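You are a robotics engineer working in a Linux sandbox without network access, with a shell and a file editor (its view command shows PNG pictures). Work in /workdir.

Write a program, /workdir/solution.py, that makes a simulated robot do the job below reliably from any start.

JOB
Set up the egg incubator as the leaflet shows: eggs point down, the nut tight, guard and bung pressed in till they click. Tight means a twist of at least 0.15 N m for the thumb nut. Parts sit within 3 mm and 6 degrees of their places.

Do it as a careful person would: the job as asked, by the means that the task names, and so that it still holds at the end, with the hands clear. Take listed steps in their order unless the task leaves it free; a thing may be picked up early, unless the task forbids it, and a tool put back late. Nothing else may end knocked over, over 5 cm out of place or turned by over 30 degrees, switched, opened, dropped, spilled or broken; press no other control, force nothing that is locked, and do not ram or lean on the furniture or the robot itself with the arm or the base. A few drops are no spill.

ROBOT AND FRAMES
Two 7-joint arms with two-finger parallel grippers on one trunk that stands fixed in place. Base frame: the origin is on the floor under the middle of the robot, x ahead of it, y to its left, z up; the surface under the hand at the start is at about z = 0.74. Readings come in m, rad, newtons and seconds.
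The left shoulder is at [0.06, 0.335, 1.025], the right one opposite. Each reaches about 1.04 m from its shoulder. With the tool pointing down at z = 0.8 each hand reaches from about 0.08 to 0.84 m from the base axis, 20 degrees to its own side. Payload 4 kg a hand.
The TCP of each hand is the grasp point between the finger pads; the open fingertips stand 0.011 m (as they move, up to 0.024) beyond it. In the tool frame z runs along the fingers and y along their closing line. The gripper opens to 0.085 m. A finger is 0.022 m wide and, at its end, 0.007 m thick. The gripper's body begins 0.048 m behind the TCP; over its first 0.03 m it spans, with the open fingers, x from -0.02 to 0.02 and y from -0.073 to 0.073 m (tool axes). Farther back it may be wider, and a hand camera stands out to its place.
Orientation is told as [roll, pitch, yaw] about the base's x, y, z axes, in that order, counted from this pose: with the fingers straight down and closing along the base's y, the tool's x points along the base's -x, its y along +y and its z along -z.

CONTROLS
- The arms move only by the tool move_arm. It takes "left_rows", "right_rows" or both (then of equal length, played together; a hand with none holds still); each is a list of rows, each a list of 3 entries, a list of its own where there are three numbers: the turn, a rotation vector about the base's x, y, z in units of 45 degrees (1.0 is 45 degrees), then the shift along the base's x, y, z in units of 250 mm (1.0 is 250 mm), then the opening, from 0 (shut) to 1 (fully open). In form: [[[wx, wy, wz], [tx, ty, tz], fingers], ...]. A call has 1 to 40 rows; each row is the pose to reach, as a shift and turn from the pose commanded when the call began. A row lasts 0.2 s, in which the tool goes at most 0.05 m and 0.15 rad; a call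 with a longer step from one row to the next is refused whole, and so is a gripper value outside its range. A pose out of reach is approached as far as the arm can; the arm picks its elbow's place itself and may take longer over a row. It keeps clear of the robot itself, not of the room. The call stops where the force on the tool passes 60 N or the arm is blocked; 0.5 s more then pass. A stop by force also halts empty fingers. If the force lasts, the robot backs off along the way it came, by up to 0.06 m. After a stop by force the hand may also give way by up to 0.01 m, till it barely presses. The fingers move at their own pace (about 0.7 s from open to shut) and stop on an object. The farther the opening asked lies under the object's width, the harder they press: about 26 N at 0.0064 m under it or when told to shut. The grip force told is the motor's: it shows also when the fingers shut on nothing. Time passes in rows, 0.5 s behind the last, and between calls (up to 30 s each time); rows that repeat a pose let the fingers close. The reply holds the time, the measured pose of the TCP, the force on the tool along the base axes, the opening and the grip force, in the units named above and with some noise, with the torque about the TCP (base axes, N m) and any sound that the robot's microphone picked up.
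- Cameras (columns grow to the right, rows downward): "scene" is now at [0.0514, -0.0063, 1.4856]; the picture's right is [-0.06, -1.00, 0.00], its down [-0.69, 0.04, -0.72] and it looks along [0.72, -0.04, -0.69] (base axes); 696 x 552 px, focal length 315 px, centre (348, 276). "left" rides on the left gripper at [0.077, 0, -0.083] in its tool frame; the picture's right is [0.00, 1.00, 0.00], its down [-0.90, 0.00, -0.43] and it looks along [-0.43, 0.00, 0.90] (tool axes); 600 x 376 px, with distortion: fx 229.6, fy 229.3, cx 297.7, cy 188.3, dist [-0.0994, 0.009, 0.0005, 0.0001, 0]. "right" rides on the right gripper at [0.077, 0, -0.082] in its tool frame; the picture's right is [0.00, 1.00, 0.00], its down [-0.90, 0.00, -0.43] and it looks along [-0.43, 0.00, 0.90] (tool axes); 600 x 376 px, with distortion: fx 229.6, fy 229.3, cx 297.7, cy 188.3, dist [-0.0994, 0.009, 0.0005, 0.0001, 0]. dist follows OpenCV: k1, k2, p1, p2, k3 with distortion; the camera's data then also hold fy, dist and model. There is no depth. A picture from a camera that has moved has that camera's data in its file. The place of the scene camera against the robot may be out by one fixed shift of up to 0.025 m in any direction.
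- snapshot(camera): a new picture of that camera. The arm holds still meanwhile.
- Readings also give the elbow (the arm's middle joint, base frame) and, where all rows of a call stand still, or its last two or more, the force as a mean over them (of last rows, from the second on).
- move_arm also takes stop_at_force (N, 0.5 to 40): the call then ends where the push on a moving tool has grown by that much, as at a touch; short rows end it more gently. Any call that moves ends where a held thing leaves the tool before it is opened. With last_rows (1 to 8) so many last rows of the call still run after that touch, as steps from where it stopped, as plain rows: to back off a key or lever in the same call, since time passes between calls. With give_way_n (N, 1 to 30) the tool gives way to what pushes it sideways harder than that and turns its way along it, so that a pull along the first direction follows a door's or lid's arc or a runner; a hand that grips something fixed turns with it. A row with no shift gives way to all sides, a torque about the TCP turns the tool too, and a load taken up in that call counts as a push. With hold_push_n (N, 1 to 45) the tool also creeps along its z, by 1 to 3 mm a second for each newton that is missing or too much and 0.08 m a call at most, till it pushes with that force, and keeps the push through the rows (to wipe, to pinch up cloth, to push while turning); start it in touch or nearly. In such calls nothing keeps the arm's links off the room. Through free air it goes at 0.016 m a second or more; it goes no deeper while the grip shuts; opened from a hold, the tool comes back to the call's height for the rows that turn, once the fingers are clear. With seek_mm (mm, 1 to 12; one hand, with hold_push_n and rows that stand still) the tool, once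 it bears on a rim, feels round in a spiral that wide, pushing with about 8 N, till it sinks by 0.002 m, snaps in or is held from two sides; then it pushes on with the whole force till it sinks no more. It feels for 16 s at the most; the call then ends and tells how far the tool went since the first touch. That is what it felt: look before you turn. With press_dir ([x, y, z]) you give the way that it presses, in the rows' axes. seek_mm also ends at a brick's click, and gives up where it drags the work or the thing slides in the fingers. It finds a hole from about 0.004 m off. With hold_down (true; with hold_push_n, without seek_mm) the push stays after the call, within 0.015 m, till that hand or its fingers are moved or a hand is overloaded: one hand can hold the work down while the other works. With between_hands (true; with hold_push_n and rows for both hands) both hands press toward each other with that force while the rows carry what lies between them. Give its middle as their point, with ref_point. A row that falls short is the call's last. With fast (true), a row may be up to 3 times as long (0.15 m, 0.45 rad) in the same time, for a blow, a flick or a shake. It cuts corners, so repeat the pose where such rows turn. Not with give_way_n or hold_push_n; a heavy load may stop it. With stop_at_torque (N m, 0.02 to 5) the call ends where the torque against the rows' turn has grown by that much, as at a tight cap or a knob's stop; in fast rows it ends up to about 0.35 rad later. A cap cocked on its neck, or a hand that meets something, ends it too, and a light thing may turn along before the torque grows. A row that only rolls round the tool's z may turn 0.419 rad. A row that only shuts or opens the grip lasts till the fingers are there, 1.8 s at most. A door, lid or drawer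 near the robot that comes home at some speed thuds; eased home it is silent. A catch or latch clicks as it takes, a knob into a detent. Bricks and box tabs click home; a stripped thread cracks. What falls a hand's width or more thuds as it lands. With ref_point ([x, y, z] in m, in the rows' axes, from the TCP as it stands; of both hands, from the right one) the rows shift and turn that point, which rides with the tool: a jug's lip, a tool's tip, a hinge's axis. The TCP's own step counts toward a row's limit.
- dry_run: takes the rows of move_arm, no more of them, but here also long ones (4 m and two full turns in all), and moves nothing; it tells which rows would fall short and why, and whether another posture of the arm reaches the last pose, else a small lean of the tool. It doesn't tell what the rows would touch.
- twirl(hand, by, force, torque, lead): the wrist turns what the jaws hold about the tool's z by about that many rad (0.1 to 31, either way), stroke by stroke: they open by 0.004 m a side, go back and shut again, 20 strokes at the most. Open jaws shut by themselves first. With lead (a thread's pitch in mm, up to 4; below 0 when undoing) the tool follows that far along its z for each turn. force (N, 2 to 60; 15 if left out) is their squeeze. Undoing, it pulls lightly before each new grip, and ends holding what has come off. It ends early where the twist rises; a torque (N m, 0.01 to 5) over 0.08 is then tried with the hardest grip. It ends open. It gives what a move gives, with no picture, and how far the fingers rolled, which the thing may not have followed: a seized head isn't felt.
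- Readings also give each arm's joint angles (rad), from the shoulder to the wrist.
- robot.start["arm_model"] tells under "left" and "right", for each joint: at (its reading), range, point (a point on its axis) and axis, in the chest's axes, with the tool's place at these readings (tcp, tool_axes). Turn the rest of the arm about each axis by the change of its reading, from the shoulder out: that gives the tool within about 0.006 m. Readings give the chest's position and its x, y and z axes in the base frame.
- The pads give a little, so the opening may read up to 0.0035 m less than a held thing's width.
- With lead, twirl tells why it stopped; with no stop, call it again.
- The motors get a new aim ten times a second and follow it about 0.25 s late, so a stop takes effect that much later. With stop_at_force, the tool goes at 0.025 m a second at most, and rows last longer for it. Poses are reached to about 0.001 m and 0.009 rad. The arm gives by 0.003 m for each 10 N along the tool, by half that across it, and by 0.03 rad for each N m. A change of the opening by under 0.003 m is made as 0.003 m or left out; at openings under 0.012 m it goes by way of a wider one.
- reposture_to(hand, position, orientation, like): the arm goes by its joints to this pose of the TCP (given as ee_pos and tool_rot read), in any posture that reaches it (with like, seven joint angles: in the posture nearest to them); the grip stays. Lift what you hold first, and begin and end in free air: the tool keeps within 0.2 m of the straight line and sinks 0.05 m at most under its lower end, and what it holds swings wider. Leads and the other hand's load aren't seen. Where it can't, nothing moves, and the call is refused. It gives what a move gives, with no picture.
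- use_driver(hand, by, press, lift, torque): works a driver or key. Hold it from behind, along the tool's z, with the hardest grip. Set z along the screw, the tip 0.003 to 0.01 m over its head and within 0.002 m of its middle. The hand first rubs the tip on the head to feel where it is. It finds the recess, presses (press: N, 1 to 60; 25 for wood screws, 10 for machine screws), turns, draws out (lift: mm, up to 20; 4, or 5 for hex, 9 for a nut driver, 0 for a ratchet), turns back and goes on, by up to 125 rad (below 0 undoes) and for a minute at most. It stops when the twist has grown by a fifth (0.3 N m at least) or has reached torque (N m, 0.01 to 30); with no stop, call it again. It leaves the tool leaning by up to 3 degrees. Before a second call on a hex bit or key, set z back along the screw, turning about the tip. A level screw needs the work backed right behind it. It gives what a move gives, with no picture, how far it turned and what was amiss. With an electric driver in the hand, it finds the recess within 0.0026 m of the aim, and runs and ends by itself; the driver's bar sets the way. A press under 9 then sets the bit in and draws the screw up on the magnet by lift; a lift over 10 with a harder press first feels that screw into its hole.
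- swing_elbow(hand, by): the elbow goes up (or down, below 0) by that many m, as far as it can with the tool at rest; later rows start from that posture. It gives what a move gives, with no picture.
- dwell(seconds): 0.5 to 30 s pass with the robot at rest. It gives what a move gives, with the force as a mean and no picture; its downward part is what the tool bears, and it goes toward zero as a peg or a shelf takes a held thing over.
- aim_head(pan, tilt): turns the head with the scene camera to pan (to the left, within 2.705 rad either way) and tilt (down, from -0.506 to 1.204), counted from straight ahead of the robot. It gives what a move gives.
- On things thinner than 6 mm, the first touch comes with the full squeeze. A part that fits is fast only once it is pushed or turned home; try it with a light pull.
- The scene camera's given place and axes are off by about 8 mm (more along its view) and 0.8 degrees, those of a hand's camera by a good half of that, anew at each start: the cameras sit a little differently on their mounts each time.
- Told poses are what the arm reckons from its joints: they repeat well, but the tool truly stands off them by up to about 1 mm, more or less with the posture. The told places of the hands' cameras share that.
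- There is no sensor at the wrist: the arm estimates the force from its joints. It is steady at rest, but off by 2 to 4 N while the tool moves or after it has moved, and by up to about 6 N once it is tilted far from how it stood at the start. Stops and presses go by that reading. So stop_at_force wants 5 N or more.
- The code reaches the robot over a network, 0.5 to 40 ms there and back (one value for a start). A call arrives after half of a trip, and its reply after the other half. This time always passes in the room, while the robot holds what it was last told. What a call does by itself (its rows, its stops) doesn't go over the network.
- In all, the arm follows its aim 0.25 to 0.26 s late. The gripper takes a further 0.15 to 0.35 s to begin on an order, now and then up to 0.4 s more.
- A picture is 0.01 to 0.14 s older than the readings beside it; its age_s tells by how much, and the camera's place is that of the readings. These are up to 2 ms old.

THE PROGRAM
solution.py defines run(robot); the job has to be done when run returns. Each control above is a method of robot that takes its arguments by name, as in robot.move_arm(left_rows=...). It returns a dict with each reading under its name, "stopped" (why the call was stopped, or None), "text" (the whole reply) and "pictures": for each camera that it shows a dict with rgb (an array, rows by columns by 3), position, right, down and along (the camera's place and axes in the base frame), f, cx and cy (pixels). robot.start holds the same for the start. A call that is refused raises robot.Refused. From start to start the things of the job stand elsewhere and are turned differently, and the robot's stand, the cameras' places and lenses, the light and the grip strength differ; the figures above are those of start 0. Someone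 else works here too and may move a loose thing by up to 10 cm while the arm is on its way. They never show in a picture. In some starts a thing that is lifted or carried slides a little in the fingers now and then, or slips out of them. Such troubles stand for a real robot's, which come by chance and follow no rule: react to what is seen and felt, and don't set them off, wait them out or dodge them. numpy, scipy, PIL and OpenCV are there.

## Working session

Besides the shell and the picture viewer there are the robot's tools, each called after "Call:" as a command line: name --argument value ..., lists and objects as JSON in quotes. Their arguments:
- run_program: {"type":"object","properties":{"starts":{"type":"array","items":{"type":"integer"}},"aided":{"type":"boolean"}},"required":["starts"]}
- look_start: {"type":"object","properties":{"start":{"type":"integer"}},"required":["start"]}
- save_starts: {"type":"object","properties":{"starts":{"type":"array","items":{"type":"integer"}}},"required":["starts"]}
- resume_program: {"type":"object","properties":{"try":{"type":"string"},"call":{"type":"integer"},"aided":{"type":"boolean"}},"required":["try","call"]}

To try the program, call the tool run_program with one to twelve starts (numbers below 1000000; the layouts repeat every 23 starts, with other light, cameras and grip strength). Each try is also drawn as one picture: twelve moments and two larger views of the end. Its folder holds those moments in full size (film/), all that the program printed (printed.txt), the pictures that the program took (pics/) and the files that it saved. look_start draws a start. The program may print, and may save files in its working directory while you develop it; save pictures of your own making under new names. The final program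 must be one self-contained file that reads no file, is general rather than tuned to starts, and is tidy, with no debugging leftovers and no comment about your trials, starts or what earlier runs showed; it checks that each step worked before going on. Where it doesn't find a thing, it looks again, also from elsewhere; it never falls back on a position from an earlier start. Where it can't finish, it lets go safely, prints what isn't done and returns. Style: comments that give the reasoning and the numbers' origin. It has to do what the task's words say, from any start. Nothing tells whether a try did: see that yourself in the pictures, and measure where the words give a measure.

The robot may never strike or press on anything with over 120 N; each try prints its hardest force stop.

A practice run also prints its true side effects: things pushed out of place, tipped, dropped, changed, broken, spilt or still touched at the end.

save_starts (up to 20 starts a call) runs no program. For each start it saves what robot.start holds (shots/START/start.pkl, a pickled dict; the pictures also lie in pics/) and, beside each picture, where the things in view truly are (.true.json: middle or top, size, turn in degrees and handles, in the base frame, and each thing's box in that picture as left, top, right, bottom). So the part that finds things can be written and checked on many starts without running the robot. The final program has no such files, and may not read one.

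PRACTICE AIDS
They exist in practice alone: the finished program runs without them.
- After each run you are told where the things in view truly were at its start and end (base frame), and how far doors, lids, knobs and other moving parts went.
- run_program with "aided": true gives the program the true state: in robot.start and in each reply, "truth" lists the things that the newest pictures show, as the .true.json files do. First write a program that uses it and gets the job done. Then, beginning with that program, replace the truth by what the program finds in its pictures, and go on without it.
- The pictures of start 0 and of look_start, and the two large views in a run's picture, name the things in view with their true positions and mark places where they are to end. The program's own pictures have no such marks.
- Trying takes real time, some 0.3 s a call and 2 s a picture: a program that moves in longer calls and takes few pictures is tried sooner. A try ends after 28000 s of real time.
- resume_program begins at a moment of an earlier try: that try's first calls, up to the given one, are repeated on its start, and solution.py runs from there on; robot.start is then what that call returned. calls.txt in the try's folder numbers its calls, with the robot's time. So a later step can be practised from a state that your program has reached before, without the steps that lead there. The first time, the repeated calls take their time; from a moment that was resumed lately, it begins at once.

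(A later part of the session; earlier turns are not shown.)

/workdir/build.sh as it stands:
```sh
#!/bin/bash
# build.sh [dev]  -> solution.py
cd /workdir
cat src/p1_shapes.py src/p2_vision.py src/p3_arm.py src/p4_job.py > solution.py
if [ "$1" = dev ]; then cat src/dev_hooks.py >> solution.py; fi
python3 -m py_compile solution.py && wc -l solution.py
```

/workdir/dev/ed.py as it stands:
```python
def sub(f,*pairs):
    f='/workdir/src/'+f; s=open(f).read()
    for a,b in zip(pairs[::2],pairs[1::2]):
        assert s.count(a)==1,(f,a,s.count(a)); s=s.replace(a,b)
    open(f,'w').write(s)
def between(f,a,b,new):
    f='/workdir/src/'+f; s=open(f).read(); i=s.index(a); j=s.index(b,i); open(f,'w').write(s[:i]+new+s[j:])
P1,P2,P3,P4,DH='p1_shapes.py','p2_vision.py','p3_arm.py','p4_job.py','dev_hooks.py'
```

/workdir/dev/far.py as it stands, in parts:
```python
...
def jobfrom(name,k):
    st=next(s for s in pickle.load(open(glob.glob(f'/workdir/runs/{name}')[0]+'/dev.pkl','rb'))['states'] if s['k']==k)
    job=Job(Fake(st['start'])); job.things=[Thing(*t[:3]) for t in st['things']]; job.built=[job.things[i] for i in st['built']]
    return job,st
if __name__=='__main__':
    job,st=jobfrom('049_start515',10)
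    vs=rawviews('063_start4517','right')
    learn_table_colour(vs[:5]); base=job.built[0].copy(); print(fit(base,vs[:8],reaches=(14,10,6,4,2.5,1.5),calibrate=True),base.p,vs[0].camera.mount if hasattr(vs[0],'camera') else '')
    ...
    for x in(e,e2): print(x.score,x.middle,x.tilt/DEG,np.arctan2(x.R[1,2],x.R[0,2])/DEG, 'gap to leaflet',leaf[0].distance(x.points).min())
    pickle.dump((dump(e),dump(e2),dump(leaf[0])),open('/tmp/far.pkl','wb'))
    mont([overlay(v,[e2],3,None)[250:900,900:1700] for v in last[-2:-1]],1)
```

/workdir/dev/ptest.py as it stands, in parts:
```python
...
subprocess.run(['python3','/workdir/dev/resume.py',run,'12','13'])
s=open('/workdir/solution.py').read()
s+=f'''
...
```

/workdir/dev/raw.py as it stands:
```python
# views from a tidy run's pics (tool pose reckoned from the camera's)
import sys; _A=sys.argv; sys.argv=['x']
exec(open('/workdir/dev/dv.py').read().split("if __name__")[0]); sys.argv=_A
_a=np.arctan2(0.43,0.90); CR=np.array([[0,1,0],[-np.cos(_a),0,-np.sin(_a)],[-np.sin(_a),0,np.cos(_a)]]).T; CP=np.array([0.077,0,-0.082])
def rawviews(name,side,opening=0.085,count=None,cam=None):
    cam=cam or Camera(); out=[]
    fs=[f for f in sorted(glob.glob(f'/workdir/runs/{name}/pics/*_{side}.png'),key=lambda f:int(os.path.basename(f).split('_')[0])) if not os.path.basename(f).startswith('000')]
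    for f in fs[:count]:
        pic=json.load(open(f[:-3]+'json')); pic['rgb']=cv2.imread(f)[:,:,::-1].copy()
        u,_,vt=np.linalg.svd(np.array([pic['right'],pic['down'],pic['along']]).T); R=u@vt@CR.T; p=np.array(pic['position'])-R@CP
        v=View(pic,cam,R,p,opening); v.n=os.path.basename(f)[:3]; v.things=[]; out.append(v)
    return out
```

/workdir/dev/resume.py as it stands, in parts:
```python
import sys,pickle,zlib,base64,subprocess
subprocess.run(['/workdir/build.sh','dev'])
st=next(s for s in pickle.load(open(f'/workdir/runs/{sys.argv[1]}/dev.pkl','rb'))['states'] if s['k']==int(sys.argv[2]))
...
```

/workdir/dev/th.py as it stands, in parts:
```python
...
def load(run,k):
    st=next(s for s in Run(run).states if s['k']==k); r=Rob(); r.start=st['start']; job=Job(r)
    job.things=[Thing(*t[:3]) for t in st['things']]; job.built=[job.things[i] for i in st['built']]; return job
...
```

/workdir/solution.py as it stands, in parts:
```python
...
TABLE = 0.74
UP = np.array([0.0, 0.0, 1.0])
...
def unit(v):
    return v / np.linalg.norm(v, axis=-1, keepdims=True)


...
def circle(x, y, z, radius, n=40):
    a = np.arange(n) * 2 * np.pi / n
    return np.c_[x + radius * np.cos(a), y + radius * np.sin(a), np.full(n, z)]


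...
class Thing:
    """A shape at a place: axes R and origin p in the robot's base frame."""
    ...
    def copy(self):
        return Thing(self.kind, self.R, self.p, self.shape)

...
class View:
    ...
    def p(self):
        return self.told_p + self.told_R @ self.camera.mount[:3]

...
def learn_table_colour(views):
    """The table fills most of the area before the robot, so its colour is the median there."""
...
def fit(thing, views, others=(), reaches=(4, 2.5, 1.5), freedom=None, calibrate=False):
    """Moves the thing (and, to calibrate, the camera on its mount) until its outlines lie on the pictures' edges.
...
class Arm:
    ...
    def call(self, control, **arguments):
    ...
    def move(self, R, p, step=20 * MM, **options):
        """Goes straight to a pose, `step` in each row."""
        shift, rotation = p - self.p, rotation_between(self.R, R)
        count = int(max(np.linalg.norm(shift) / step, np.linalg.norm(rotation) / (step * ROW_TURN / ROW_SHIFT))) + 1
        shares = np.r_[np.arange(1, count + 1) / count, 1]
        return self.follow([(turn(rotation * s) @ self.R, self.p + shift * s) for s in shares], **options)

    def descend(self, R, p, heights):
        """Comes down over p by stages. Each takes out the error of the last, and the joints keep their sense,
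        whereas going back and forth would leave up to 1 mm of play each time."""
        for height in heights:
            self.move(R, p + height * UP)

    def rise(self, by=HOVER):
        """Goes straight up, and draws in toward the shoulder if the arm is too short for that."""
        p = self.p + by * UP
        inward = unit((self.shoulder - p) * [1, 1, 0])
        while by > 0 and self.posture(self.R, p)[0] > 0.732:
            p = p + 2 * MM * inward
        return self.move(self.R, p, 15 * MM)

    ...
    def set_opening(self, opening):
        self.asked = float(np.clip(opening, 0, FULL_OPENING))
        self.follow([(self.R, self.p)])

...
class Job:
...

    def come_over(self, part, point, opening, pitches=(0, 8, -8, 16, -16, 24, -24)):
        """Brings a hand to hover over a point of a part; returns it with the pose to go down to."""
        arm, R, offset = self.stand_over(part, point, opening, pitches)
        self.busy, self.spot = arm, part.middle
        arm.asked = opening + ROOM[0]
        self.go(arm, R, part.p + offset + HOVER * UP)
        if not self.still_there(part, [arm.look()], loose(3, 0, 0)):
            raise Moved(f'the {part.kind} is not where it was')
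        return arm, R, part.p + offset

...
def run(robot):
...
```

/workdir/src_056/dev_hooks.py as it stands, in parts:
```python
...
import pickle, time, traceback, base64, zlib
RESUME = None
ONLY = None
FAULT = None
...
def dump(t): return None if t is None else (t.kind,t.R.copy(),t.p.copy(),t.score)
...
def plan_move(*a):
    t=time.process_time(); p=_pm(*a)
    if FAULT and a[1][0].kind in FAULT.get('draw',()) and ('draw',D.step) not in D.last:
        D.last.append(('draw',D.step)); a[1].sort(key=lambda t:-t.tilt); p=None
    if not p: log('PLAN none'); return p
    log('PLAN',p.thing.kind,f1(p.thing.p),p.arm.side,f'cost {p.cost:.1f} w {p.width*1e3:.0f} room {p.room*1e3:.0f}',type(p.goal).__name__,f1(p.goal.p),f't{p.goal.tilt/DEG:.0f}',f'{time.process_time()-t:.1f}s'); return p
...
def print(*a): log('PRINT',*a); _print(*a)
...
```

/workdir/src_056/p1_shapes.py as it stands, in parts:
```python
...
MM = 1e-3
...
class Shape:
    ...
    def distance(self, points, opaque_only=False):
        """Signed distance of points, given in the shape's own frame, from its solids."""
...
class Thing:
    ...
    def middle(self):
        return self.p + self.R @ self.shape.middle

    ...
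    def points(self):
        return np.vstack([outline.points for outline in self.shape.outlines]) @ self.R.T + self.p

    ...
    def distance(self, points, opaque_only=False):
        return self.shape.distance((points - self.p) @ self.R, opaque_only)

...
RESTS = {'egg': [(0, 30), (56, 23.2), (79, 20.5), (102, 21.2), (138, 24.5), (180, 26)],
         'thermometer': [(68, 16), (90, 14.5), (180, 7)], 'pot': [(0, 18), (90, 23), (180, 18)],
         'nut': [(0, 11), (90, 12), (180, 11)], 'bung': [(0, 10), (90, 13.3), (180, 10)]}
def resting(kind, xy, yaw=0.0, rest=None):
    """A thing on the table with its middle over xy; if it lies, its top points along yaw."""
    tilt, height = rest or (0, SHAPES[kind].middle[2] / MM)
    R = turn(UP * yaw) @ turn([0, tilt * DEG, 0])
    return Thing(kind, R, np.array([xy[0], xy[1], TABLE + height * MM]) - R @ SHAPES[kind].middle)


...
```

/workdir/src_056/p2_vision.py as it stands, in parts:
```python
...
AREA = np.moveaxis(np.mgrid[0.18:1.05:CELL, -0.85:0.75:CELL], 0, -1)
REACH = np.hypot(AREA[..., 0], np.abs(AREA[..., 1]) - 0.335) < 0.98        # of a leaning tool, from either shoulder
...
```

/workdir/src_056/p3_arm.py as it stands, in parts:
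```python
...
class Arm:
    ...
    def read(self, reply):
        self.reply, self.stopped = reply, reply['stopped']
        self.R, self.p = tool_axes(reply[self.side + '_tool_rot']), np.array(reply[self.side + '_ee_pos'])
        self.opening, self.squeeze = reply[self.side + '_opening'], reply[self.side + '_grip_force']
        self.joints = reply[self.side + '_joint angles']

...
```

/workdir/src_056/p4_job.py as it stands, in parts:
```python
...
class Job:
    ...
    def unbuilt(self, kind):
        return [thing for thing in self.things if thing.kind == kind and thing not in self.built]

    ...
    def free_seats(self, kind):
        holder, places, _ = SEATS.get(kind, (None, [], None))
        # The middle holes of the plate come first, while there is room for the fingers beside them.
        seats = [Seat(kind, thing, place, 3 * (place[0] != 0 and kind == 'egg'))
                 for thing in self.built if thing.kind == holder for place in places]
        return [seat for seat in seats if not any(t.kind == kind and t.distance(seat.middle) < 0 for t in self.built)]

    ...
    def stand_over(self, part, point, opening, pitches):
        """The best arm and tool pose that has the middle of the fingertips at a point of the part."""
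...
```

```bash
cd /workdir && nproc && cat > dev/mc.py <<'EOF'
import sys; _B=sys.argv
__name__='m'
exec(open('/workdir/dev/far.py').read().split("if __name__")[0])
import multiprocessing as mp, collections
runs=[os.path.basename(os.path.dirname(f)) for g in('057*','049*','035*','033*') for f in sorted(glob.glob(f'/workdir/runs/{g}/dev.pkl'))]
STEP={'pot':1,'nut':4,'egg':6,'bung':12,'thermometer':13}
def one(seed):
    rng=np.random.default_rng(seed); kind=rng.choice(['egg']*5+['pot','nut','bung','thermometer']); name=rng.choice(runs)
    try: job,st=jobfrom(name,STEP[kind])
    except StopIteration: return None
    area=np.unpackbits(st['area'])[:REACH.size].reshape(REACH.shape)>0
    parts=job.unbuilt(kind); part=parts[rng.integers(len(parts))]; job.things.remove(part); job.task=kind
    seat=job.free_seats(kind)[0]; xy=(part.p+(seat.p-part.p)*rng.choice([0,rng.uniform(0,.8)]))[:2]
    a=rng.uniform(0,7); d=np.array([np.cos(a),np.sin(a)]); far=rng.exponential(.15)
    rest=[r for r in RESTS[kind] if 60<r[0]<110]; rest=rest[rng.integers(len(rest))]; yaw=a+rng.choice([-1,1])*np.pi/2+rng.normal()*.5
    def gap(t): return min((o.distance(t.points).min()+6*MM*(o.kind=='leaflet'),o.kind) for o in job.things)
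    t=resting(kind,xy,yaw,rest); hit='free'
    if gap(t)[0]<0: return None
    for s in np.arange(0,far,.002):
        n=resting(kind,xy+d*s,yaw,rest); g=gap(n)
        if g[0]<0: hit=g[1]; break
        t=n
    i=np.unravel_index(np.argmin(np.linalg.norm(AREA[...,:2]-t.middle[:2],axis=-1)),area.shape)
    if not area[i]: return kind,hit,'outside',t.middle,name,seed
    job.things.append(t)
    plan=plan_move(job.arms,[t],job.free_seats(kind),job.things,[])
    if plan: return kind,hit,'plan',t.middle,name,seed
    top=t.points[t.points[:,2]>t.points[:,2].max()-.5*MM].mean(0)
    for lim in(24,32,40,48):
        try: job.stand_over(t,top,0,np.arange(-lim,lim+1,8)); return kind,hit,f'draw{lim}',t.middle,name,seed
        except Trouble: pass
    return kind,hit,'NONE',t.middle,name,seed
with mp.Pool(os.cpu_count()) as P: R=[r for r in P.map(one,range(int(_B[1])),1) if r]
print(len(R),sorted(collections.Counter(r[2] for r in R).items()))
print(sorted(collections.Counter((r[2],r[1]) for r in R if r[2]!='plan').items()))
for r in R:
    if r[2] in('NONE','draw32','draw40','draw48'): print(r[0],r[1],r[2],f1(r[3],d=0),r[4],r[5])
print('outside',[f1(r[3][:2],d=0) for r in R if r[2]=='outside'])
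EOF
OMP_NUM_THREADS=1 OPENBLAS_NUM_THREADS=1 timeout 570 python3 dev/mc.py 500
```

```text
2Traceback (most recent call last):
  File "/workdir/dev/mc.py", line 33, in <module>
    with mp.Pool(os.cpu_count()) as P: R=[r for r in P.map(one,range(int(_B[1])),1) if r]
                                                     ~~~~~^^^^^^^^^^^^^^^^^^^^^^^^^
    return self._map_async(func, iterable, mapstar, chunksize).get()
           ~~~~~~~~~~~~~~~~~~~~~~~~~~~~~~~~~~~~~~~~~~~~~~~~~~~~~~~^^
    raise self._value
    put(task)
    ~~~^^^^^^
    self._send_bytes(_ForkingPickler.dumps(obj))
                     ~~~~~~~~~~~~~~~~~~~~~^^^^^
    cls(buf, protocol).dump(obj)
    ~~~~~~~~~~~~~~~~~~~~~~~^^^^^
_pickle.PicklingError: Can't pickle <function one at 0x7f5ef61d1580>: import of module 'm' failed
```

```bash
cd /workdir && sed -i "/^__name__='m'/d" dev/mc.py && time OMP_NUM_THREADS=1 OPENBLAS_NUM_THREADS=1 timeout 570 python3 dev/mc.py 500
```

```text
339 [('NONE', 3), ('draw24', 53), ('draw32', 9), ('draw40', 1), ('draw48', 2), ('outside', 13), ('plan', 258)]
[(('NONE', 'base'), 1), (('NONE', 'leaflet'), 2), (('draw24', 'base'), 13), (('draw24', 'block'), 4), (('draw24', 'cover'), 2), (('draw24', 'egg'), 7), (('draw24', 'free'), 4), (('draw24', 'leaflet'), 6), (('draw24', 'stand'), 17), (('draw32', 'free'), 1), (('draw32', 'leaflet'), 8), (('draw40', 'free'), 1), (('draw48', 'free'), 2), (('outside', 'free'), 13)]
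thermometer leaflet NONE (911,-270,756) 033_start130 55
bung leaflet draw32 (829,19,753) 035_start136 89
bung leaflet draw32 (841,160,753) 057_start649 132
egg leaflet draw32 (882,-283,760) 033_start130 144
thermometer free draw48 (930,-214,756) 057_start649 156
bung leaflet draw32 (835,213,753) 033_start132 215
bung free draw40 (908,249,753) 033_start132 220
bung leaflet draw32 (821,138,753) 049_start696 237
bung leaflet draw32 (874,-12,753) 057_start601 306
nut leaflet draw32 (818,105,752) 057_start680 329
bung base NONE (678,-46,753) 057_start666 400
bung free draw48 (576,-3,753) 057_start601 406
bung leaflet draw32 (805,259,753) 049_start2306 436
bung free draw32 (944,279,753) 033_start132 449
egg leaflet NONE (964,-437,760) 035_start137 458
outside ['(540,-850)', '(564,-696)', '(98,-620)', '(844,-637)', '(206,353)', '(445,-686)', '(214,177)', '(136,92)', '(775,-1095)', '(982,-413)', '(220,-419)', '(-7,-584)', '(158,-481)']
real	6m28.351s
user	12m25.203s
sys	0m14.997s
```

```bash
cd /workdir && cat > /tmp/e.py <<'EOF'
exec(open('/workdir/dev/ed.py').read())
sub(P4,'pitches=(0, 8, -8, 16, -16, 24, -24)):','pitches=range(-48, 49, 8)):')
EOF
python3 /tmp/e.py && cat > dev/mk4517.py <<'EOF'
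import subprocess
exec(open('/workdir/dev/far.py').read().split("if __name__")[0])
import zlib,base64
job,st=jobfrom('049_start515',10)
cams={}
for side in('right','left'):
    vs=rawviews('063_start4517',side,count=8 if side=='right' else 7); learn_table_colour(vs[:4]); base=job.built[0].copy()
    print(fit(base,vs,reaches=(14,10,6,4,2.5,1.5),calibrate=True)); vs[0].camera.calibrated=True; cams[side]=dict(vs[0].camera.__dict__)
keep=[t for t in job.things if t.kind!='egg']; built=[t for t in job.built if t.kind!='egg']
job.things,job.built=keep,built
for s in job.free_seats('egg'):
    if np.linalg.norm(s.p[:2]-[.701,-.072])>.02: e=Thing('egg',s.R,s.p); keep.append(e); built.append(e)
keep.append(und(pickle.load(open('/tmp/far.pkl','rb'))[0]))
st=dict(st,n=347,things=[dump(t) for t in keep],built=[keep.index(t) for t in built],arms=[dict(cam=cams[s],asked=.085,parked=s=='left') for s in('right','left')])
pickle.dump(st,open('/workdir/dev/st4517.pkl','wb'))
EOF
python3 dev/mk4517.py && cat > dev/res2.py <<'EOF'
import sys,pickle,zlib,base64,subprocess
subprocess.run(['/workdir/build.sh','dev'])
st=pickle.load(open(sys.argv[1],'rb'))
s=open('/workdir/solution.py').read().replace('RESUME = None','RESUME = '+repr(base64.b64encode(zlib.compress(pickle.dumps(st))).decode())).replace('ONLY = None','ONLY = '+sys.argv[2])
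open('/workdir/solution.py','w').write(s)
EOF
python3 dev/res2.py dev/st4517.pkl 11; tail -4 runs/063_start4517/calls.txt
```

```text
0.8873976662047182
0.8926405248927194
2068 solution.py
345 806.2 s snapshot
346 810.1 s move_arm
347 810.1 s snapshot
348 817.4 s move_arm
```

Call:
resume_program --try "063_start4517" --call 347

```text
start 4517: the program ran to its end; ended at 1080 s after 117 calls; force stops 0; side effects: none; picture: runs/064_start4517/film.png
truly, at the start (base frame, m): incubator base middle [0.675, -0.109, 0.772], turned -169.0 degrees; water pot middle [0.456, 0.01, 0.758], turned 73.0 degrees; egg plate middle [0.508, -0.365, 0.757], turned 14.0 degrees; hatching egg middle [0.668, -0.309, 0.768], turned -168.0 degrees; hatching egg middle [0.792, -0.375, 0.78], turned -90.0 degrees; hatching egg middle [0.767, -0.509, 0.768], turned 100.0 degrees; hatching egg middle [0.81, -0.228, 0.759], turned 3.0 degrees; hatching egg middle [0.665, -0.593, 0.768], turned -74.0 degrees; hatching egg middle [0.761, -0.587, 0.768], turned 109.0 degrees; incubator cover middle [0.705, 0.257, 0.784], turned 173.0 degrees; thermometer middle [0.609, -0.519, 0.755], turned -117.0 degrees; pot guard middle [0.377, -0.02, 0.752], turned 112.0 degrees; thumb nut middle [0.593, 0.031, 0.751], turned -131.0 degrees; filler bung middle [0.533, 0.086, 0.75], turned 93.0 degrees; egg stand middle [0.76, -0.375, 0.755], turned -90.0 degrees; thermometer block middle [0.69, -0.525, 0.755], turned -90.0 degrees
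truly, at the end (base frame, m): incubator base middle [0.675, -0.109, 0.772], turned -169.0 degrees; water pot middle [0.774, -0.09, 0.78], turned -21.0 degrees; egg plate middle [0.646, -0.115, 0.799], turned -169.0 degrees; hatching egg middle [0.639, -0.084, 0.798], turned -80.0 degrees; hatching egg middle [0.591, -0.159, 0.798], turned -3.0 degrees; hatching egg middle [0.579, -0.096, 0.798], turned 143.0 degrees; hatching egg middle [0.7, -0.071, 0.798], turned -64.0 degrees; hatching egg middle [0.652, -0.146, 0.798], turned -48.0 degrees; hatching egg middle [0.713, -0.134, 0.798], turned 150.0 degrees; incubator cover middle [0.705, 0.257, 0.784], turned 173.0 degrees; thermometer middle [0.609, -0.519, 0.755], turned -117.0 degrees; pot guard middle [0.774, -0.09, 0.804], turned 4.0 degrees; thumb nut middle [0.615, -0.121, 0.799], turned -102.0 degrees; filler bung middle [0.533, 0.086, 0.75], turned 93.0 degrees; thermometer block middle [0.69, -0.525, 0.755], turned -90.0 degrees
```

```bash
cd /workdir && grep -v "thing \(block\|stand\|leaflet\|thermo\|plate\|cover\|bung\|nut\|pot\|guard\|base\)\| look \|78[0-9].[0-9]) t\|770.[0-9]) t" runs/064_start4517/log.txt | grep "PLAN\|DRAWN\|hold_push\|stop_at_force': 5\|egg\|PRINT" | cut -c1-210 | head -50
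```

```text
 347    0.0 STEP 10 egg 6 cpu 1 real 662
 347    0.0 PLAN none
 349  816.2 refit [349] egg:0.69(908.7,-215.2,767.4) t102.0 moved (-0.3,0.6,0.0)
 353  822.8    . move_ r 12 {'stop_at_force': 5} (888.8,-191.7,807.4) (-0.5,32.5,-165.2) F (-2.0,-1.0,5.3) op 0.0 25.7 q    
 354  826.6    . move_ r 16 {'hold_push_n': 6} (863.6,-199.2,799.4) (0.0,31.9,-165.1) F (-2.7,-1.4,4.4) op 0.0 25.3 q (0.0,1.1,-0.3,1.0,0.4,0.5,-0.1)   
 363  844.7 CLOSER egg:0.85(900.1,-218.4,767.4) t102.0 -> egg:0.88(898.8,-218.6,767.4) t102.0
 363  844.7    thing egg:0.00(639.9,-83.4,771.0) t0.0
 363  844.7    thing egg:0.00(652.3,-146.1,771.0) t0.0
 363  844.7    thing egg:0.00(713.1,-134.1,771.0) t0.0
 363  844.7    thing egg:0.00(579.0,-95.4,771.0) t0.0
 363  844.7    thing egg:0.00(591.4,-158.2,771.0) t0.0
 363  844.7    thing egg:0.88(898.8,-218.6,767.4) t102.0
 363  844.7 DRAWN egg:0.69(908.7,-215.2,767.4) t102.0
 363  844.7 PLAN none
 365  854.6 refit [365] egg:0.74(898.5,-218.2,767.4) t102.0 moved (-0.3,0.4,0.0)
 369  861.0    . move_ r 11 {'stop_at_force': 5} (881.0,-193.0,806.7) (0.1,32.3,179.6) F (-2.9,-1.0,-0.4) op 0.0 23.9 q   stopped in row 11 (right hand): the force on the tool changed by as much as was asked; t
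 370  865.0    . move_ r 17 {'hold_push_n': 6} (861.0,-208.6,798.0) (-0.1,32.2,-179.9) F (-3.2,-2.5,-0.2) op 0.0 23.9 q (0.1,1.1,-0.3,1.0,0.6,0.6,-0.6)   
 379  887.0 CLOSER egg:0.84(897.4,-221.3,754.8) t79.0 -> egg:0.83(896.2,-221.8,754.8) t79.0
 379  887.0    thing egg:0.00(639.9,-83.4,771.0) t0.0
 379  887.0    thing egg:0.00(652.3,-146.1,771.0) t0.0
 379  887.0    thing egg:0.00(713.1,-134.1,771.0) t0.0
 379  887.0    thing egg:0.00(579.0,-95.4,771.0) t0.0
 379  887.0    thing egg:0.00(591.4,-158.2,771.0) t0.0
 379  887.0    thing egg:0.83(896.2,-221.8,754.8) t79.0
 379  887.0 DRAWN egg:0.74(898.5,-218.2,767.4) t102.0
 379  887.0 PLAN none
 381  893.3 refit [381] egg:0.82(897.1,-222.1,754.8) t79.0 moved (0.9,-0.3,0.0)
 385  899.8    . move_ r 12 {'stop_at_force': 5} (879.5,-191.5,806.7) (0.0,32.3,179.7) F (-3.5,1.4,1.4) op 0.0 24.1 q    
 386  903.7    . move_ r 17 {'hold_push_n': 6} (858.9,-207.5,792.8) (0.0,32.0,-179.8) F (-1.2,-1.1,0.0) op 0.0 24.1 q (0.0,1.1,-0.4,1.0,0.8,0.6,-0.7)   
 395  923.4 CLOSER egg:0.83(904.4,-225.7,754.8) t79.0 -> egg:0.91(905.1,-226.2,752.7) t78.4
 395  923.4    thing egg:0.00(639.9,-83.4,771.0) t0.0
 395  923.4    thing egg:0.00(652.3,-146.1,771.0) t0.0
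 395  923.4    thing egg:0.00(713.1,-134.1,771.0) t0.0
 395  923.4    thing egg:0.00(579.0,-95.4,771.0) t0.0
 395  923.4    thing egg:0.00(591.4,-158.2,771.0) t0.0
 395  923.4    thing egg:0.91(905.1,-226.2,752.7) t78.4
 395  923.4 DRAWN egg:0.82(897.1,-222.1,754.8) t79.0
 395  923.4 PLAN none
 397  930.9 refit [397] egg:0.76(904.6,-227.4,752.7) t78.4 moved (-0.5,-1.3,0.0)
 401  937.4    . move_ r 11 {'stop_at_force': 5} (884.9,-196.1,806.7) (0.3,32.3,-179.7) F (-4.7,-1.5,3.4) op 0.0 25.6 q    
 402  941.3    . move_ r 17 {'hold_push_n': 6} (860.1,-196.3,794.1) (-0.5,31.7,179.8) F (-3.6,-0.8,3.2) op 0.0 25.6 q (0.0,1.2,-0.5,1.0,0.8,0.6,-0.7)   
 411  961.7 CLOSER egg:0.83(902.7,-228.4,767.4) t102.0 -> egg:0.89(902.7,-228.4,767.4) t102.0
 411  961.7    thing egg:0.00(639.9,-83.4,771.0) t0.0
 411  961.7    thing egg:0.00(652.3,-146.1,771.0) t0.0
 411  961.7    thing egg:0.00(713.1,-134.1,771.0) t0.0
 411  961.7    thing egg:0.00(579.0,-95.4,771.0) t0.0
 411  961.7    thing egg:0.00(591.4,-158.2,771.0) t0.0
 411  961.7    thing egg:0.89(902.7,-228.4,767.4) t102.0
 411  961.7 DRAWN egg:0.76(904.6,-227.4,752.7) t78.4
 411  961.7 PLAN none
```

```bash
cd /workdir && awk '$1>=411' runs/064_start4517/log.txt | grep "PLAN\|DRAWN\|hold_push\|stop_at_force': 5\|CLOSER\|PRINT\|inspect\|refit.*egg" | cut -c1-170 | head -30; sed -n '/^    .egg.: Shape/,/^    .thermometer.: Shape/p' src/p1_shapes.py
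```

```text
 411  961.7 CLOSER egg:0.83(902.7,-228.4,767.4) t102.0 -> egg:0.89(902.7,-228.4,767.4) t102.0
 411  961.7 DRAWN egg:0.76(904.6,-227.4,752.7) t78.4
 411  961.7 PLAN none
 413  969.5 refit [413] egg:0.72(903.2,-228.5,767.4) t102.0 moved (0.4,-0.1,0.0)
 417  976.0    . move_ r 11 {'stop_at_force': 5} (888.0,-201.9,806.8) (0.0,32.3,179.9) F (-2.2,-2.6,2.9) op 0.0 24.4 q    
 418  979.9    . move_ r 17 {'hold_push_n': 6} (864.1,-201.7,794.0) (-0.3,31.9,179.6) F (-3.3,-2.1,1.7) op 0.0 24.0 q (-0.0,1.2,-0.6,0.9,1.0,0.7,-0.8)   
 427  998.3 CLOSER egg:0.85(902.8,-222.8,767.4) t102.0 -> egg:0.90(902.6,-223.0,767.4) t102.0
 427  998.3 DRAWN egg:0.72(903.2,-228.5,767.4) t102.0
 427  998.3 PLAN egg (902.6,-223.0,767.4) right cost 31.5 w 56 room 12 Thing (560.0,-389.4,754.8) t79 1.8s
 429 1008.0 refit [429] egg:0.90(904.7,-222.7,767.4) t102.0 moved (0.7,-0.2,0.0)
 433 1012.7 refit [433] egg:0.69(904.6,-222.8,767.4) t102.0 moved (0.1,-0.1,-0.0)
 433 1012.7 refit [429, 433] egg:0.79(904.6,-222.8,767.4) t102.0 moved (0.1,-0.0,-0.1)
 439 1028.8    . move_ r 9 {'stop_at_force': 5} (560.2,-365.0,776.1) (-11.2,0.7,-179.6) F (-1.0,-0.7,-1.2) op 55.2 17.1 q    
 441 1032.0 PLAN egg (560.0,-389.4,754.8) left cost 13.6 w 43 room 12 Seat (700.7,-71.3,771.0) t0 1.1s
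 444 1042.0 refit [444] egg:0.89(559.4,-391.0,754.8) t79.0 moved (-0.6,-1.6,0.0)
 448 1046.8 refit [448] egg:0.83(559.7,-391.3,753.7) t79.5 moved (0.1,-0.2,-1.3)
 448 1046.8 refit [444, 448] egg:0.87(559.6,-391.2,753.6) t79.0 moved (0.1,-0.2,-1.2)
 459 1072.3    . move_ l 15 {'stop_at_force': 5} (697.6,-58.3,818.3) (0.4,-37.3,-78.7) F (-0.5,-3.0,0.7) op 41.7 18.2 q    
 463 1075.3 inspect egg:0.76(699.9,-73.2,769.4) t2.2 off seat (0.5,-1.2,-0.9) dyaw -0.2
    'egg': Shape(
        [drum(0, 0, 9.5, 57.5, 21.3, 21), drum(0, 0, 0, 34, 16.3, 16)],
        [Outline(egg_points(), 'hue', 'shell', gap=2.5)],
        30, ('shell', 32, 21)),
    'cover': Shape(
        [box(0, 0, 0, 68, 135, 75), box(0, 0, 68, 88, 30, 6)],
        [Outline(corners(29.5, 6, 68, 87.8), 'yellow', 'yellow'),
         Outline(corners(135, 75, 0, 68), 'blue', above=60, gap=6),
         Outline(circle(-100, 0, 68, 17), 'blue'), Outline(circle(-100, 0, 68, 13.4), 'blue', sign=-1),
         Outline(circle(95, 0, 68, 7.3), 'dark', gap=2), Outline(circle(95, 0, 68, 5.4), 'dark', sign=-1, gap=2)],
        44, ('yellow', 84, 30, 8), clear=[0]),
    'thermometer': Shape(
```

```bash
cd /workdir && cat > dev/dtest.py <<'EOF'
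import sys,subprocess
subprocess.run(['python3','/workdir/dev/res2.py','/workdir/dev/st4517.pkl','11'])
s=open('/workdir/solution.py').read()
s+=f'''
BACK,STROKE={sys.argv[1]},{sys.argv[2]}
def tr(self,arm,tag):
    arm.robot.snapshot(camera='scene'); e=max((x for x in D.truth if x['name']=='hatching egg'),key=lambda x:x['centre'][0])
    print(tag,e['centre'],e['tilt'],'tip',f1(arm.p+arm.R@np.array([0,0,.024])),'F',f1(arm.reply[arm.side+'_force'],1))
def draw_out(self, part):
    points, ways = part.points, circle(0, 0, 0, 1, 24)
    ahead = points + ways[:, None, None] * np.array([5, 15, 30])[:, None, None] * MM
    room = np.min([thing.gap(ahead).min(2) for thing in self.things if thing is not part], 0).sum(1)
    way = ways[np.argmax(room + 8 * MM * ways @ unit(np.array([0.5, 0, TABLE]) - part.p))]
    top = points[points[:, 2] > points[:, 2].max() - 0.5 * MM].mean(0)
    print('way',way.round(2),'top',f1(top),'axis',part.R[:,2].round(2))
    arm, R, p = self.come_over(part, top-BACK*MM*way, 0)
    arm.set_opening(0)
    arm.descend(R, p, [10 * MM, 4 * MM]); tr(self,arm,'above')
    arm.move(R, p - 6 * MM * UP, 1 * MM, stop_at_force=5); tr(self,arm,'touch')
    for k in range(STROKE//15):
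        arm.move(R, arm.p + 15 * MM * way, 2 * MM, hold_push_n=6); tr(self,arm,'drawn')
    arm.rise(); tr(self,arm,'risen')
    arm.call('dwell',seconds=3); tr(self,arm,'later')
    raise SystemExit
Job.draw_out=draw_out
_run=run
def run(robot):
    try: _run(robot)
    except SystemExit: pass
'''
open('/workdir/solution.py','w').write(s)
EOF
python3 dev/dtest.py 7 30
```

```text
2068 solution.py
```

Call:
resume_program --try "063_start4517" --call 347 --aided true

```text
start 4517: the program ran to its end; ended at 833 s after 16 calls; force stops 0; side effects: none; picture: runs/065_start4517/film.png
truly, at the start (base frame, m): incubator base middle [0.675, -0.109, 0.772], turned -169.0 degrees; water pot middle [0.456, 0.01, 0.758], turned 73.0 degrees; egg plate middle [0.508, -0.365, 0.757], turned 14.0 degrees; hatching egg middle [0.668, -0.309, 0.768], turned -168.0 degrees; hatching egg middle [0.792, -0.375, 0.78], turned -90.0 degrees; hatching egg middle [0.767, -0.509, 0.768], turned 100.0 degrees; hatching egg middle [0.81, -0.228, 0.759], turned 3.0 degrees; hatching egg middle [0.665, -0.593, 0.768], turned -74.0 degrees; hatching egg middle [0.761, -0.587, 0.768], turned 109.0 degrees; incubator cover middle [0.705, 0.257, 0.784], turned 173.0 degrees; thermometer middle [0.609, -0.519, 0.755], turned -117.0 degrees; pot guard middle [0.377, -0.02, 0.752], turned 112.0 degrees; thumb nut middle [0.593, 0.031, 0.751], turned -131.0 degrees; filler bung middle [0.533, 0.086, 0.75], turned 93.0 degrees; egg stand middle [0.76, -0.375, 0.755], turned -90.0 degrees; thermometer block middle [0.69, -0.525, 0.755], turned -90.0 degrees
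truly, at the end (base frame, m): incubator base middle [0.675, -0.109, 0.772], turned -169.0 degrees; water pot middle [0.774, -0.09, 0.78], turned -21.0 degrees; egg plate middle [0.646, -0.115, 0.799], turned -169.0 degrees; hatching egg middle [0.639, -0.084, 0.798], turned -80.0 degrees; hatching egg middle [0.591, -0.159, 0.798], turned -3.0 degrees; hatching egg middle [0.579, -0.096, 0.798], turned 143.0 degrees; hatching egg middle [0.877, -0.209, 0.76], turned -145.0 degrees; hatching egg middle [0.652, -0.146, 0.798], turned -48.0 degrees; hatching egg middle [0.713, -0.134, 0.798], turned 150.0 degrees; incubator cover middle [0.705, 0.257, 0.784], turned 173.0 degrees; thermometer middle [0.609, -0.519, 0.755], turned -117.0 degrees; pot guard middle [0.774, -0.09, 0.804], turned 4.0 degrees; thumb nut middle [0.615, -0.121, 0.799], turned -102.0 degrees; filler bung middle [0.533, 0.086, 0.75], turned 93.0 degrees; leaflet middle [0.987, -0.031, 0.873], turned -84.0 degrees; egg stand middle [0.76, -0.375, 0.755], turned -90.0 degrees
way [-0.97 -0.26  0.  ] top (891.7,-192.4,782.0) axis [-0.58  0.79 -0.21]
above [0.892, -0.193, 0.762] 102 tip (907.2,-189.4,791.5) F (-2.6,-2.0,0.0)
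touch [0.892, -0.193, 0.762] 100 tip (908.7,-189.7,786.1) F (-3.1,-1.6,2.8)
drawn [0.887, -0.196, 0.762] 102 tip (898.8,-195.1,787.0) F (-2.1,-2.0,5.3)
drawn [0.879, -0.198, 0.762] 102 tip (886.3,-199.8,787.0) F (0.2,-1.6,8.5)
risen [0.877, -0.209, 0.76] 79 tip (882.5,-197.7,846.3) F (-1.8,0.6,-0.6)
later [0.877, -0.209, 0.76] 79 tip (882.4,-197.6,846.0) F (-1.7,0.7,-0.6)
```

```bash
cd /workdir && ls && wc -l src/*.py && grep -n "def " src/p4_job.py && cat dev/dtest.py
```

```text
__pycache__
build.sh
dev
log.txt
pics
runs
shots
solution.py
solution_038.py
solution_058.py
src
src_013
src_014
src_017
src_019
src_024
src_028
src_033
src_038
src_056
src_a
start0
tab.py
   143 src/dev_hooks.py
   310 src/p1_shapes.py
   540 src/p2_vision.py
   457 src/p3_arm.py
   618 src/p4_job.py
  2068 total
35:    def __init__(self, kind, holder, place, reluctance=0):
40:    def renewed(self):
43:    def released(self):
48:    def holds(self, part, proud=0):
58:    def __init__(self, robot):
70:    def go(self, arm, R, p):
77:    def view_from(self, arm, xy, height, twist):
92:    def views_of(self, point, height):
97:    def nearer_arm(self, point):
100:    def sweep(self, arm, twist):
103:    def calibrate(self, arm):
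120:    def missing(self):
124:    def parts_missing(self):
127:    def unbuilt(self, kind):
130:    def search_missing(self, views, area=True, kinds=PARTS, lift=0):
146:    def search_seats(self, kind, views):
154:    def look_closer(self, hint, views, lift):
164:    def survey(self):
173:    def search_table(self, views):
180:    def search_tops(self, point, views):
192:    def refitted(self, thing, views, freedom=None):
204:    def still_there(self, thing, views, freedom=None):
211:    def look_around(self, point):
232:    def follow_incubator(self, views):
251:    def take(self, plan):
287:    def apparent_slip(self, arm, thing, view):
308:    def look_at_load(self, arm):
323:    def spun_for(self, arm, goal):
330:    def tool_for(self, arm, goal, spin, above=0):
334:    def let_go(self, arm):
341:    def rest(self, arm, place):
354:    def set_aside(self, arm):
363:    def measure_holder(self, seat, views):
373:    def insert(self, arm, seat):
408:    def lower(self, arm, R, p, seat):
417:    def inspect(self, part, seat, views):
432:    def free_seats(self, kind):
439:    def seated(self, kind):
444:    def bring(self, kind):
472:    def install(self, kind, fasten=None):
493:    def recover(self, trouble):
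512:    def stand_over(self, part, point, opening, pitches):
525:    def come_over(self, part, point, opening, pitches=range(-48, 49, 8)):
535:    def draw_out(self, part):
552:    def press_home(self, part, seat):
565:    def tighten(self, nut, seat):
584:    def finish(self):
595:    def steps(self):
607:def run(robot):
import sys,subprocess
subprocess.run(['python3','/workdir/dev/res2.py','/workdir/dev/st4517.pkl','11'])
s=open('/workdir/solution.py').read()
s+=f'''
BACK,STROKE={sys.argv[1]},{sys.argv[2]}
def tr(self,arm,tag):
    arm.robot.snapshot(camera='scene'); e=max((x for x in D.truth if x['name']=='hatching egg'),key=lambda x:x['centre'][0])
    print(tag,e['centre'],e['tilt'],'tip',f1(arm.p+arm.R@np.array([0,0,.024])),'F',f1(arm.reply[arm.side+'_force'],1))
def draw_out(self, part):
    points, ways = part.points, circle(0, 0, 0, 1, 24)
    ahead = points + ways[:, None, None] * np.array([5, 15, 30])[:, None, None] * MM
    room = np.min([thing.gap(ahead).min(2) for thing in self.things if thing is not part], 0).sum(1)
    way = ways[np.argmax(room + 8 * MM * ways @ unit(np.array([0.5, 0, TABLE]) - part.p))]
    top = points[points[:, 2] > points[:, 2].max() - 0.5 * MM].mean(0)
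    print('way',way.round(2),'top',f1(top),'axis',part.R[:,2].round(2))
    arm, R, p = self.come_over(part, top-BACK*MM*way, 0)
    arm.set_opening(0)
    arm.descend(R, p, [10 * MM, 4 * MM]); tr(self,arm,'above')
    arm.move(R, p - 6 * MM * UP, 1 * MM, stop_at_force=5); tr(self,arm,'touch')
    for k in range(STROKE//15):
        arm.move(R, arm.p + 15 * MM * way, 2 * MM, hold_push_n=6); tr(self,arm,'drawn')
    arm.rise(); tr(self,arm,'risen')
    arm.call('dwell',seconds=3); tr(self,arm,'later')
    raise SystemExit
Job.draw_out=draw_out
_run=run
def run(robot):
    try: _run(robot)
    except SystemExit: pass
'''
open('/workdir/solution.py','w').write(s)
```

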